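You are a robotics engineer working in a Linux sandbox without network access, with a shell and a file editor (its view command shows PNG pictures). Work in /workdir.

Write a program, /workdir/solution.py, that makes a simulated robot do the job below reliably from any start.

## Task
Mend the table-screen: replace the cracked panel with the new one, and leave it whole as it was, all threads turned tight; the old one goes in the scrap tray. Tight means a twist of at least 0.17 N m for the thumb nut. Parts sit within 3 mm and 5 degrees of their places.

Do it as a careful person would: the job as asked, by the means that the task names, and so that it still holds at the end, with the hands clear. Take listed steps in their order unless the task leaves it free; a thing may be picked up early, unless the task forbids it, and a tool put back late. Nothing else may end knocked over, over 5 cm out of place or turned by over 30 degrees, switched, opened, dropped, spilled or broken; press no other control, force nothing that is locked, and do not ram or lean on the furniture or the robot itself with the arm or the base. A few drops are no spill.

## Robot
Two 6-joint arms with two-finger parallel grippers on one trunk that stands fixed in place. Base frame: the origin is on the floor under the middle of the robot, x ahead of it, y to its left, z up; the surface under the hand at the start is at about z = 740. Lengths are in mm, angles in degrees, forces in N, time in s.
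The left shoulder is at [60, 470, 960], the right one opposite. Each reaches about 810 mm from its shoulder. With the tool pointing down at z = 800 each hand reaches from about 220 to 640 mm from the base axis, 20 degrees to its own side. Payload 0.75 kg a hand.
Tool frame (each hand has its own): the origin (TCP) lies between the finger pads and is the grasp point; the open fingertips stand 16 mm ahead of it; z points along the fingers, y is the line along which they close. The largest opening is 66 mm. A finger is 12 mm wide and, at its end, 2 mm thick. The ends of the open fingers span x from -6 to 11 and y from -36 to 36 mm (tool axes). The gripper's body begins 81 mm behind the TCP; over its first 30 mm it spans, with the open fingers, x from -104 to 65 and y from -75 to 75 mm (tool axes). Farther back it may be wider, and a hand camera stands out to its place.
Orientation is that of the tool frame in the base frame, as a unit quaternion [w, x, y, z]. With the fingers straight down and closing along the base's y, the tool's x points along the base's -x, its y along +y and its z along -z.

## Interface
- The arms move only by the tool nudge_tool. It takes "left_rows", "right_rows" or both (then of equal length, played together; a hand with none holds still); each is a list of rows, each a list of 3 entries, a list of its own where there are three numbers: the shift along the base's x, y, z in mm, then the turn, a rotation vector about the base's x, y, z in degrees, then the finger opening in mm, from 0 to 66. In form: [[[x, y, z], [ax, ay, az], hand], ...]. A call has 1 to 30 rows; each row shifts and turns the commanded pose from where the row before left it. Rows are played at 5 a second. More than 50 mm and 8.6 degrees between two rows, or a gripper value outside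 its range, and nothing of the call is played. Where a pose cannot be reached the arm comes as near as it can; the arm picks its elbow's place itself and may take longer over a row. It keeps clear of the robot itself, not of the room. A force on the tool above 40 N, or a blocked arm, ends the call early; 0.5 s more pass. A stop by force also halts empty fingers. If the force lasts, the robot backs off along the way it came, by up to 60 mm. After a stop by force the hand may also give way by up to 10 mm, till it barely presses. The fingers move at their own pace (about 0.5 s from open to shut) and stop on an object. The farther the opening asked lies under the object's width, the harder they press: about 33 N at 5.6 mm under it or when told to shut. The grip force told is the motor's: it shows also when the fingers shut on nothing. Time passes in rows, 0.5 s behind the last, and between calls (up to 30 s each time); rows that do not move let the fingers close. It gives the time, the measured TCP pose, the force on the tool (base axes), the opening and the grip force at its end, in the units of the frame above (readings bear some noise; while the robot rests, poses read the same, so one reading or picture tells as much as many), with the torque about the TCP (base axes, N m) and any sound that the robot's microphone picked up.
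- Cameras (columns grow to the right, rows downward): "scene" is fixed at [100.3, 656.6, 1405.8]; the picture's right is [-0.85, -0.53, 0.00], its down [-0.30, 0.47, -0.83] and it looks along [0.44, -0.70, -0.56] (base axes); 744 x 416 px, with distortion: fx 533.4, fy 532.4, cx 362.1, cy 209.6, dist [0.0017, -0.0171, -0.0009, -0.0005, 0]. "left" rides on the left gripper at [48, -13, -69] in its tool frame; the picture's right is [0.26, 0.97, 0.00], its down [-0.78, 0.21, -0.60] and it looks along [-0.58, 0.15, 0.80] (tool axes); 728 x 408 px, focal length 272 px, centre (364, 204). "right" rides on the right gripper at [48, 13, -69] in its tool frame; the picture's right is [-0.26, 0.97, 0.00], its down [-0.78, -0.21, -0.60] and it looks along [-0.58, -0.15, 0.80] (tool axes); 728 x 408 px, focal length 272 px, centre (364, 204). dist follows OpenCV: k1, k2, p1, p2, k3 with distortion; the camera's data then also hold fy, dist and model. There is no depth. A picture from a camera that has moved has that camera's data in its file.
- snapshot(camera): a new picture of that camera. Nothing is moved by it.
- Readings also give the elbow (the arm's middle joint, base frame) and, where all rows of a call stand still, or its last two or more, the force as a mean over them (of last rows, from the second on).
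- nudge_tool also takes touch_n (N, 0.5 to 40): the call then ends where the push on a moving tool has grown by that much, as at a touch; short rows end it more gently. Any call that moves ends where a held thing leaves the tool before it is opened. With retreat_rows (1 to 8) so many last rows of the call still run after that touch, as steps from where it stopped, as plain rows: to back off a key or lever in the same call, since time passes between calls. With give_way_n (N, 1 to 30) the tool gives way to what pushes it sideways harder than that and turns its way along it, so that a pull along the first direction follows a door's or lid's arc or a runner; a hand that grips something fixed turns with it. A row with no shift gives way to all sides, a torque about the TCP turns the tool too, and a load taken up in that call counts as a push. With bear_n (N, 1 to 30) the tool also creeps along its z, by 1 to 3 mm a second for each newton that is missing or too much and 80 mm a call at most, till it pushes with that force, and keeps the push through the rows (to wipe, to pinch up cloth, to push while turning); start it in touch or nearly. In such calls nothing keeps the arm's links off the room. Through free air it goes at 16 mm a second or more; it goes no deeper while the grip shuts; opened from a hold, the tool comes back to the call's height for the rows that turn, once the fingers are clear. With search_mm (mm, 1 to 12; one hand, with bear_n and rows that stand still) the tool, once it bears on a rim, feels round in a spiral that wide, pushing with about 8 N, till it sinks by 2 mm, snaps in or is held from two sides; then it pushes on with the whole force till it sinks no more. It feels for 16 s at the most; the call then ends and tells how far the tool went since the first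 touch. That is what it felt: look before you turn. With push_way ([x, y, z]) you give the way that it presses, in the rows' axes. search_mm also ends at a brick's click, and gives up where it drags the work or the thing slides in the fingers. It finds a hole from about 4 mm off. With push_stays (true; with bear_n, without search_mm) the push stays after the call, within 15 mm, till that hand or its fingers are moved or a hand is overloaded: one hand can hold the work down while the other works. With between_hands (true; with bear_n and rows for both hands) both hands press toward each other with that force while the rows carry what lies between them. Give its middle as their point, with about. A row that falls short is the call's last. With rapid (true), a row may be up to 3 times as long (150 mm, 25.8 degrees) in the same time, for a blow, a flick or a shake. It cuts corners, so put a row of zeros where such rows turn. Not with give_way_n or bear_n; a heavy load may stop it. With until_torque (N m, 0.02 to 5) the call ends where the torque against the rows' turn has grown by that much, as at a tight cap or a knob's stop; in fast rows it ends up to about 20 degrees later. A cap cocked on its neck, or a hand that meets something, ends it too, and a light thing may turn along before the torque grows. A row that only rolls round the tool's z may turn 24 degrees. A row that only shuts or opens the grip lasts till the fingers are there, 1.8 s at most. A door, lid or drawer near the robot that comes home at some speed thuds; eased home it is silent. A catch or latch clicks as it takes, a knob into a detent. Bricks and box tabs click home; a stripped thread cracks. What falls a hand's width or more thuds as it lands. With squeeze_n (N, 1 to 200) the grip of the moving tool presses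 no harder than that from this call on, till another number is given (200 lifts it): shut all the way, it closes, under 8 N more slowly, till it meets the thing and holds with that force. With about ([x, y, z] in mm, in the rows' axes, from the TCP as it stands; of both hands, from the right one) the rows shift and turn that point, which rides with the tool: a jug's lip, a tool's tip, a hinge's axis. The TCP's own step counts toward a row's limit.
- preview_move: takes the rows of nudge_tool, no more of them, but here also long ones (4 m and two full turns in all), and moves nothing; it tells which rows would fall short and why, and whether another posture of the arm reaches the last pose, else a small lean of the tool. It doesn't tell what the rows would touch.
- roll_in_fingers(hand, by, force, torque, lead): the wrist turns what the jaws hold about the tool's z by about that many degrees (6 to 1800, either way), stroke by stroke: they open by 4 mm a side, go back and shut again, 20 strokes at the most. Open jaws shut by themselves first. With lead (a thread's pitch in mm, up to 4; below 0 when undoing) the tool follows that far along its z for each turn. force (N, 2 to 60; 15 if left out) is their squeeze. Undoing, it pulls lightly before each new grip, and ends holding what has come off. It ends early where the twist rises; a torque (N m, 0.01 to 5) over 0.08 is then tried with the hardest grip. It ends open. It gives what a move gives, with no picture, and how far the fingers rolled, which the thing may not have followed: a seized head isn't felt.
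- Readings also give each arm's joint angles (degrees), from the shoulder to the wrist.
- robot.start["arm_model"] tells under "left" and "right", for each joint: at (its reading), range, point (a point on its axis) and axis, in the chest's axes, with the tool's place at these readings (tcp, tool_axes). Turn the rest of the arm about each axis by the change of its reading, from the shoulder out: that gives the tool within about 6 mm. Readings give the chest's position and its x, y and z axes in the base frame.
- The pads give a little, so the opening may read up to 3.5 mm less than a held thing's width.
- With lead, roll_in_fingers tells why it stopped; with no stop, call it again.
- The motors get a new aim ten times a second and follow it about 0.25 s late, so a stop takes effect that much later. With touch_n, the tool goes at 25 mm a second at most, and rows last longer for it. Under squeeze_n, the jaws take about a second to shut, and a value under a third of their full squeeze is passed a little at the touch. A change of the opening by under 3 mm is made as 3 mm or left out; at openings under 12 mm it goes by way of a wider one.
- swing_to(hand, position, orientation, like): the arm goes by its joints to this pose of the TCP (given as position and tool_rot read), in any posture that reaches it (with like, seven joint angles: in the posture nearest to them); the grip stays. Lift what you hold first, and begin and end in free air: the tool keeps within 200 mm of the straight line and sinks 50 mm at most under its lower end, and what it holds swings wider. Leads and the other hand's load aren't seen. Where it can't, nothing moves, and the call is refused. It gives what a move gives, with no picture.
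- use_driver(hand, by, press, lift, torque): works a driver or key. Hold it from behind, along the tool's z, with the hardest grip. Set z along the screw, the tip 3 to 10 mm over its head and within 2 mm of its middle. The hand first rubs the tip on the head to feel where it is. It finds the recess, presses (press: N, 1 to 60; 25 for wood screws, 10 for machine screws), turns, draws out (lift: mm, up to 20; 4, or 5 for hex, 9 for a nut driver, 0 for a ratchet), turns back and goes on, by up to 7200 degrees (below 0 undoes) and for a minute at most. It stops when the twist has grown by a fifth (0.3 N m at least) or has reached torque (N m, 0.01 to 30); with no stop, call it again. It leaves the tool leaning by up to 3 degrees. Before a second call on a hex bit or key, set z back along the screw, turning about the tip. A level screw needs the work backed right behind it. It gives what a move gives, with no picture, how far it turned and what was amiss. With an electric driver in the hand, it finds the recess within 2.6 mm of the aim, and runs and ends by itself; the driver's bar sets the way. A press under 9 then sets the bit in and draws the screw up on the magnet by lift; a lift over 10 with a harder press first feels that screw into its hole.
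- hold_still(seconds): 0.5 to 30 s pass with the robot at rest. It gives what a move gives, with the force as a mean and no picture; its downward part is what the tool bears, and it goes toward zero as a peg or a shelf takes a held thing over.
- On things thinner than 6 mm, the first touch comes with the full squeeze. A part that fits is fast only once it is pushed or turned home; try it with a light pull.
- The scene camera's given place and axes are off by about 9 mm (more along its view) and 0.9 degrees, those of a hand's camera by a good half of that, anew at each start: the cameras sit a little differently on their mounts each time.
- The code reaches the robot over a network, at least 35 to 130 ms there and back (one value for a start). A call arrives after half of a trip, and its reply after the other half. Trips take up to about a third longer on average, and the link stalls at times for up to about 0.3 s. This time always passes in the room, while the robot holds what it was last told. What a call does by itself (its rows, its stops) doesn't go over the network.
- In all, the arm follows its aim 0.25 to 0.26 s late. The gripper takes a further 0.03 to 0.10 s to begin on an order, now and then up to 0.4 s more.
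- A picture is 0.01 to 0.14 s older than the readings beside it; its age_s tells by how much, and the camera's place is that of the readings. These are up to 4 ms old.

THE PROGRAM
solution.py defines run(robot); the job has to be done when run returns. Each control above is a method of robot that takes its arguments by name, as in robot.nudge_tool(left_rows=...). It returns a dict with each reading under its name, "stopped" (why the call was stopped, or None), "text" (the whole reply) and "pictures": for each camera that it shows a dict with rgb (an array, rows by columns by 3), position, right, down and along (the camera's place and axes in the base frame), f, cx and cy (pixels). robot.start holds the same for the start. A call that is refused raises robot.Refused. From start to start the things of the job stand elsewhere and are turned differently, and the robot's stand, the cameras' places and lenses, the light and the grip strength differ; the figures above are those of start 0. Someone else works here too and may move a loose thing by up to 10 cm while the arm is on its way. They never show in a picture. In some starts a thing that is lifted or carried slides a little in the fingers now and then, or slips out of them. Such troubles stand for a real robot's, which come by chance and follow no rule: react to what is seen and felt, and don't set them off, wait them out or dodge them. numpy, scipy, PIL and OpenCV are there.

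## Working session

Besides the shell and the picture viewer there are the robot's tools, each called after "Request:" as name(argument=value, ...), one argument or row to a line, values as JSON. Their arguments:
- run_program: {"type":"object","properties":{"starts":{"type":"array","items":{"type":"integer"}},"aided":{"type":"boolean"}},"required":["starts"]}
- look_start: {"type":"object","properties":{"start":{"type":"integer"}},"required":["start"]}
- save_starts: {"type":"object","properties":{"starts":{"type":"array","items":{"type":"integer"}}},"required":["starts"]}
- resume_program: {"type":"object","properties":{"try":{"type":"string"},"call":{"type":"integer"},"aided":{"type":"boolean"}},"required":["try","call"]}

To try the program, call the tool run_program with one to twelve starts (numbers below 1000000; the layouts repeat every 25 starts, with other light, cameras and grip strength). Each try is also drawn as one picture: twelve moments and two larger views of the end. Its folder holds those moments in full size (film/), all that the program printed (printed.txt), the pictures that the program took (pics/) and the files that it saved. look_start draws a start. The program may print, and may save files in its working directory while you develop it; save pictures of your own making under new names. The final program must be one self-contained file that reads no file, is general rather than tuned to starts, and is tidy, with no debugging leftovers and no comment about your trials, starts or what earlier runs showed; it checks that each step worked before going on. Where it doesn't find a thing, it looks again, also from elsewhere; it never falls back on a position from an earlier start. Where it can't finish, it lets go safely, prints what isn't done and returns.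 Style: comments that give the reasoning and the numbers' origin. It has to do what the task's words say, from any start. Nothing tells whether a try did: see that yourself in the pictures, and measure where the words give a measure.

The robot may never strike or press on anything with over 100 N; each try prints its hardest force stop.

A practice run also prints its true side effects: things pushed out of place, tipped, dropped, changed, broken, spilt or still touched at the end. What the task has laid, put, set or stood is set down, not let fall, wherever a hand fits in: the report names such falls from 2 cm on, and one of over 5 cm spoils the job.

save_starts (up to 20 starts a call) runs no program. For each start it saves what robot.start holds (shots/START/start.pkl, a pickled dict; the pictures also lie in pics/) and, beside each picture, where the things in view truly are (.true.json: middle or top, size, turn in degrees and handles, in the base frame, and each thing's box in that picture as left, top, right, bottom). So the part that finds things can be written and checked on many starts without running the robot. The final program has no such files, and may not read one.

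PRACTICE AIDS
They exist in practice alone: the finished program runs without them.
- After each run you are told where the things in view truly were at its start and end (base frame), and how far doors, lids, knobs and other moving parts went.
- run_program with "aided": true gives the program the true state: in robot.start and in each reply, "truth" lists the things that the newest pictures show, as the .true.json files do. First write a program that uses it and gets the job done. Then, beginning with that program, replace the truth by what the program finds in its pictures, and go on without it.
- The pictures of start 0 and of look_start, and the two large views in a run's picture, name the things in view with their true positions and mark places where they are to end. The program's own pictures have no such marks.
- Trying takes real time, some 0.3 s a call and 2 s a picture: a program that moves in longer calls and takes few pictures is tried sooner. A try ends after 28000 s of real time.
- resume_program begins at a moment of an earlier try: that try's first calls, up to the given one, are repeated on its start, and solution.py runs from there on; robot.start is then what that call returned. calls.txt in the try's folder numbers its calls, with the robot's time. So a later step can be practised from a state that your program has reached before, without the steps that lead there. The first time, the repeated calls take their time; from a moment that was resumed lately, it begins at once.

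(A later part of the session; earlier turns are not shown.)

View /tmp/a.png

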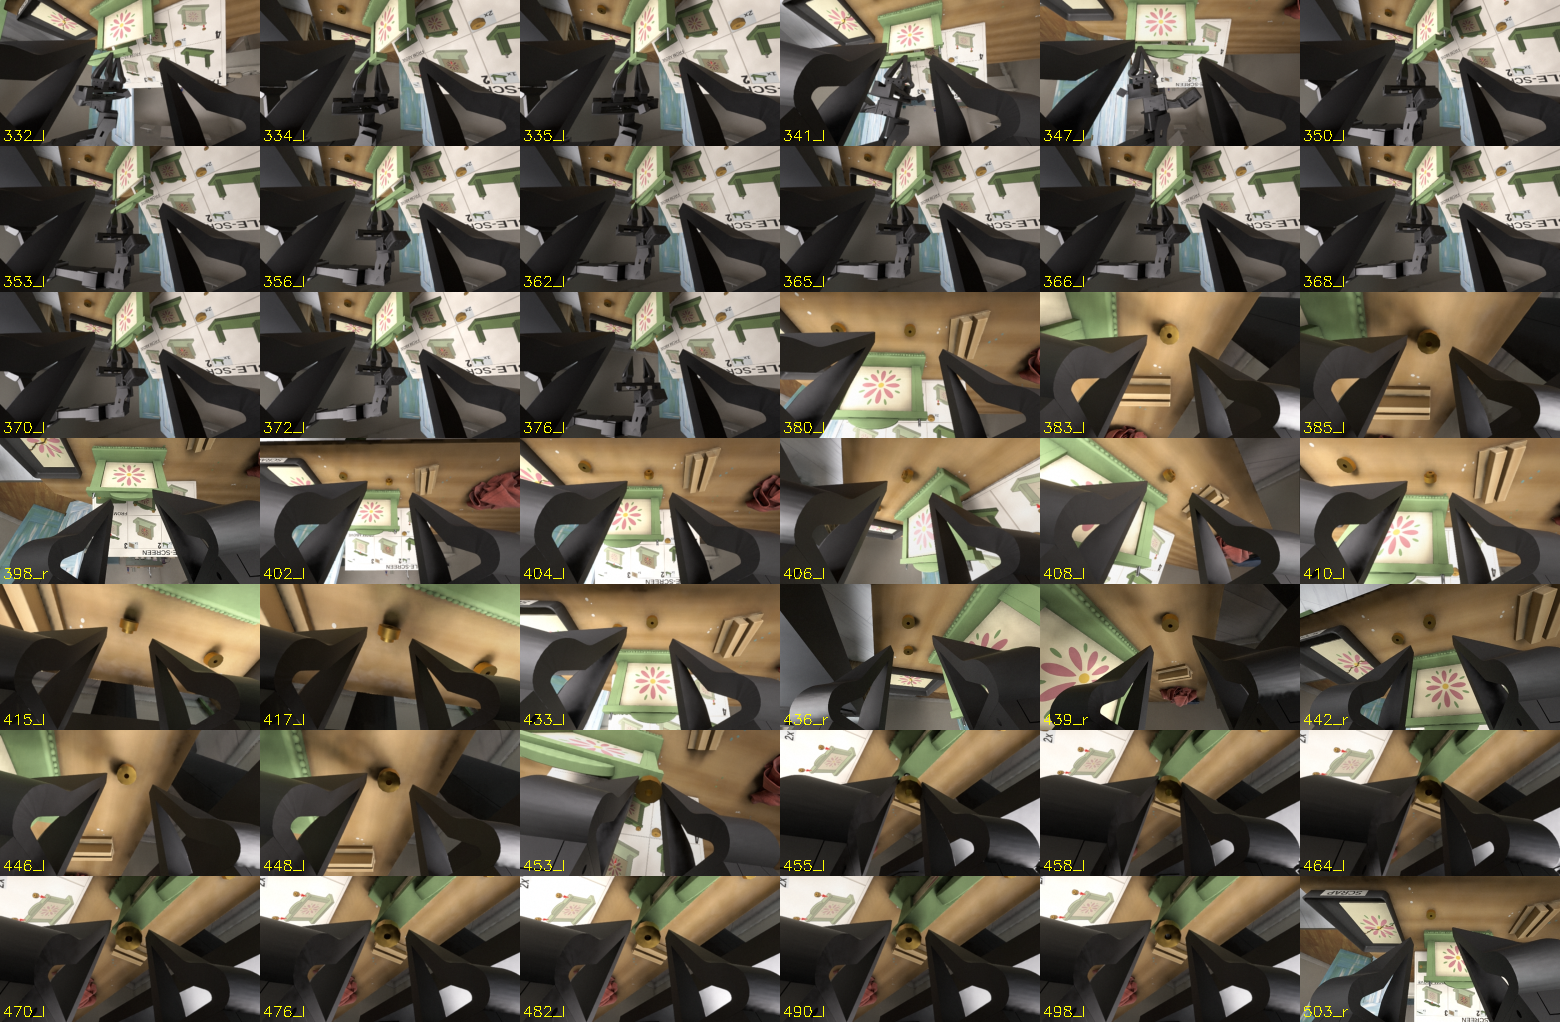

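View /tmp/b.png

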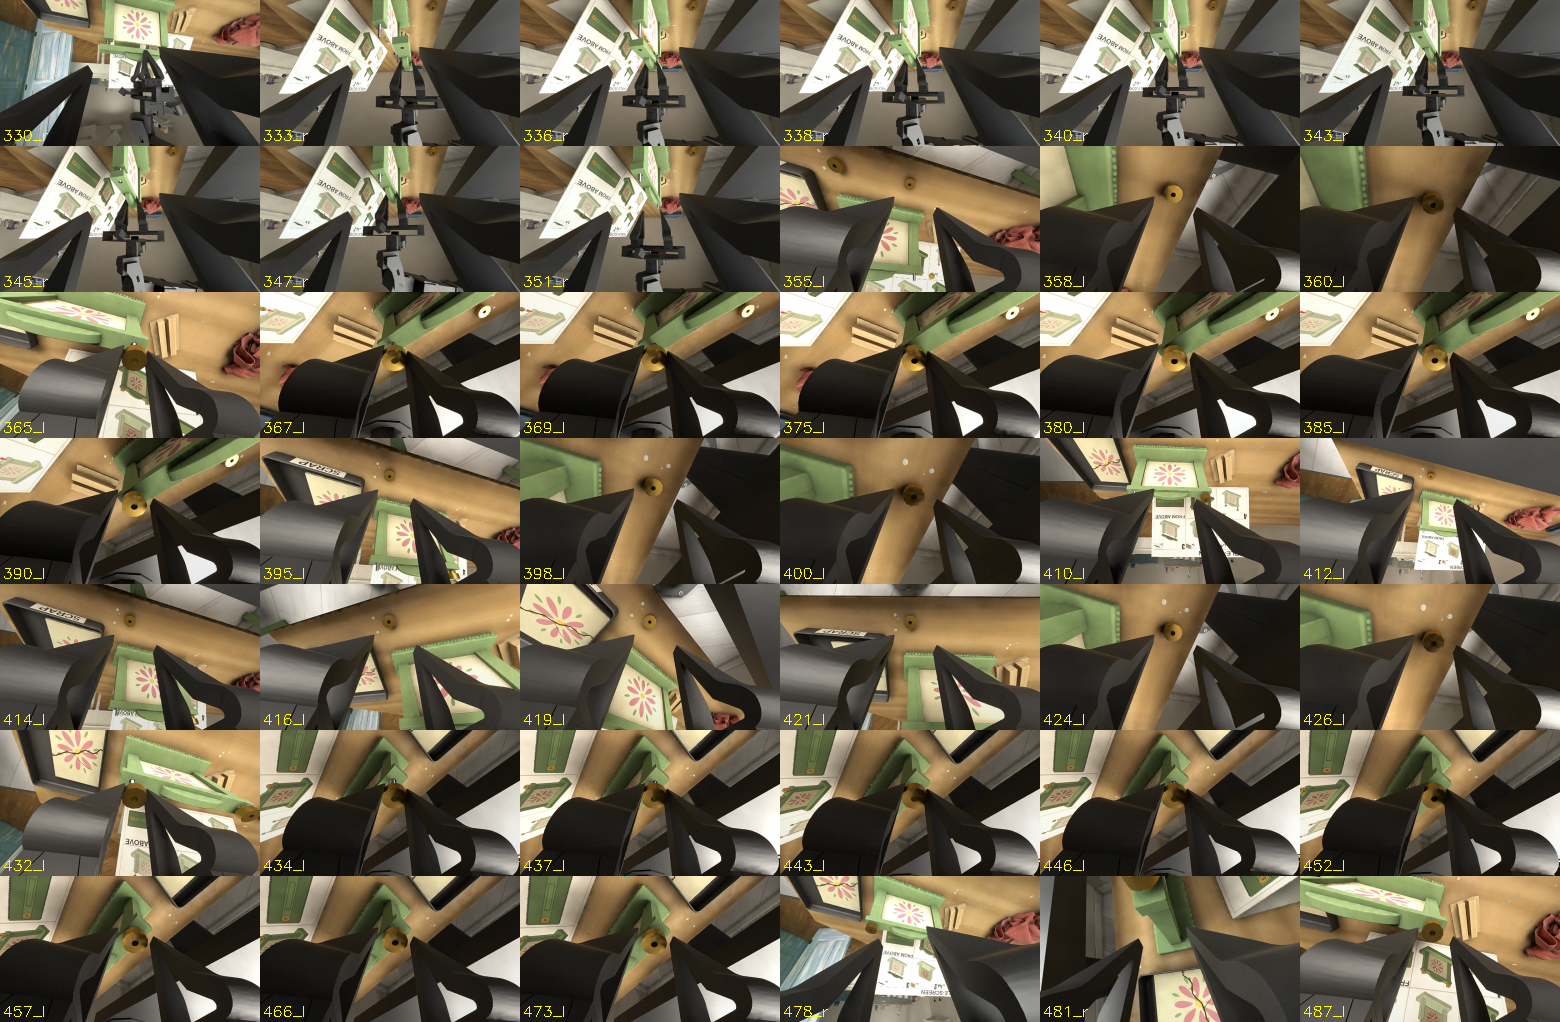

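View /tmp/c.png

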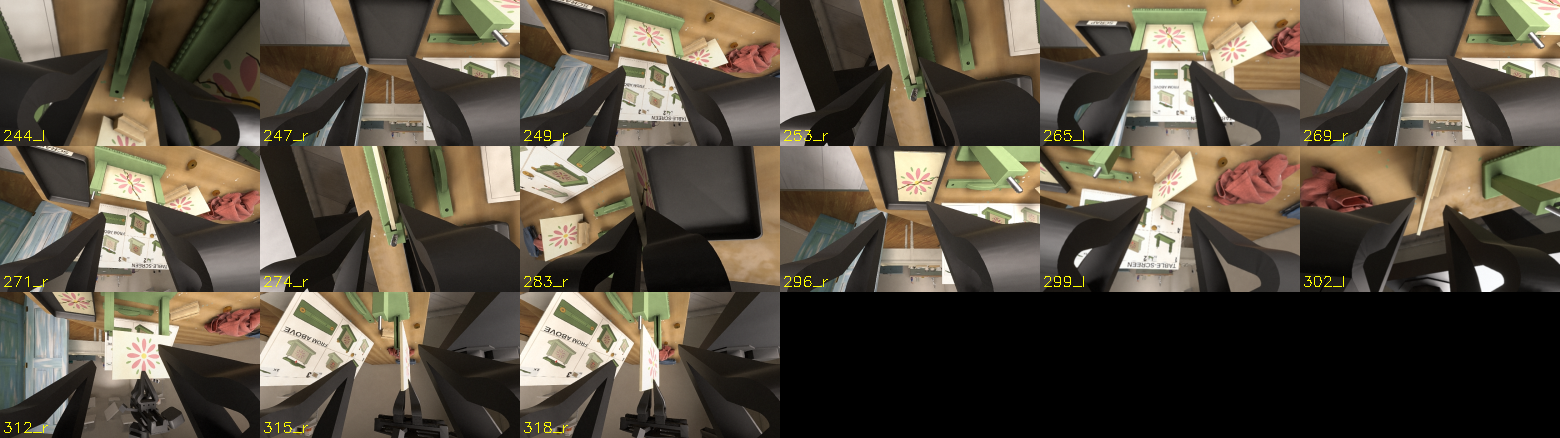

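```bash
cd /workdir; cmp solution.py runs/062_start446/solution.py && echo "solution.py is the version that was tried"; grep -n "^import\|^from" solution.py; grep -nE "open\(|pickle|truth|DEV|imwrite|imread" solution.py; grep -n "print(" solution.py
```

```text
solution.py is the version that was tried
9:from contextlib import contextmanager, suppress
10:from functools import lru_cache
11:from itertools import product
13:import cv2
14:import numpy as np
15:from scipy.ndimage import map_coordinates
16:from scipy.spatial.transform import Rotation
2519:            print(f"Trouble: {trouble}")
2526:    print("Not done: " + "; ".join(job.undone()) if job.undone() else "The screen is mended.")
```

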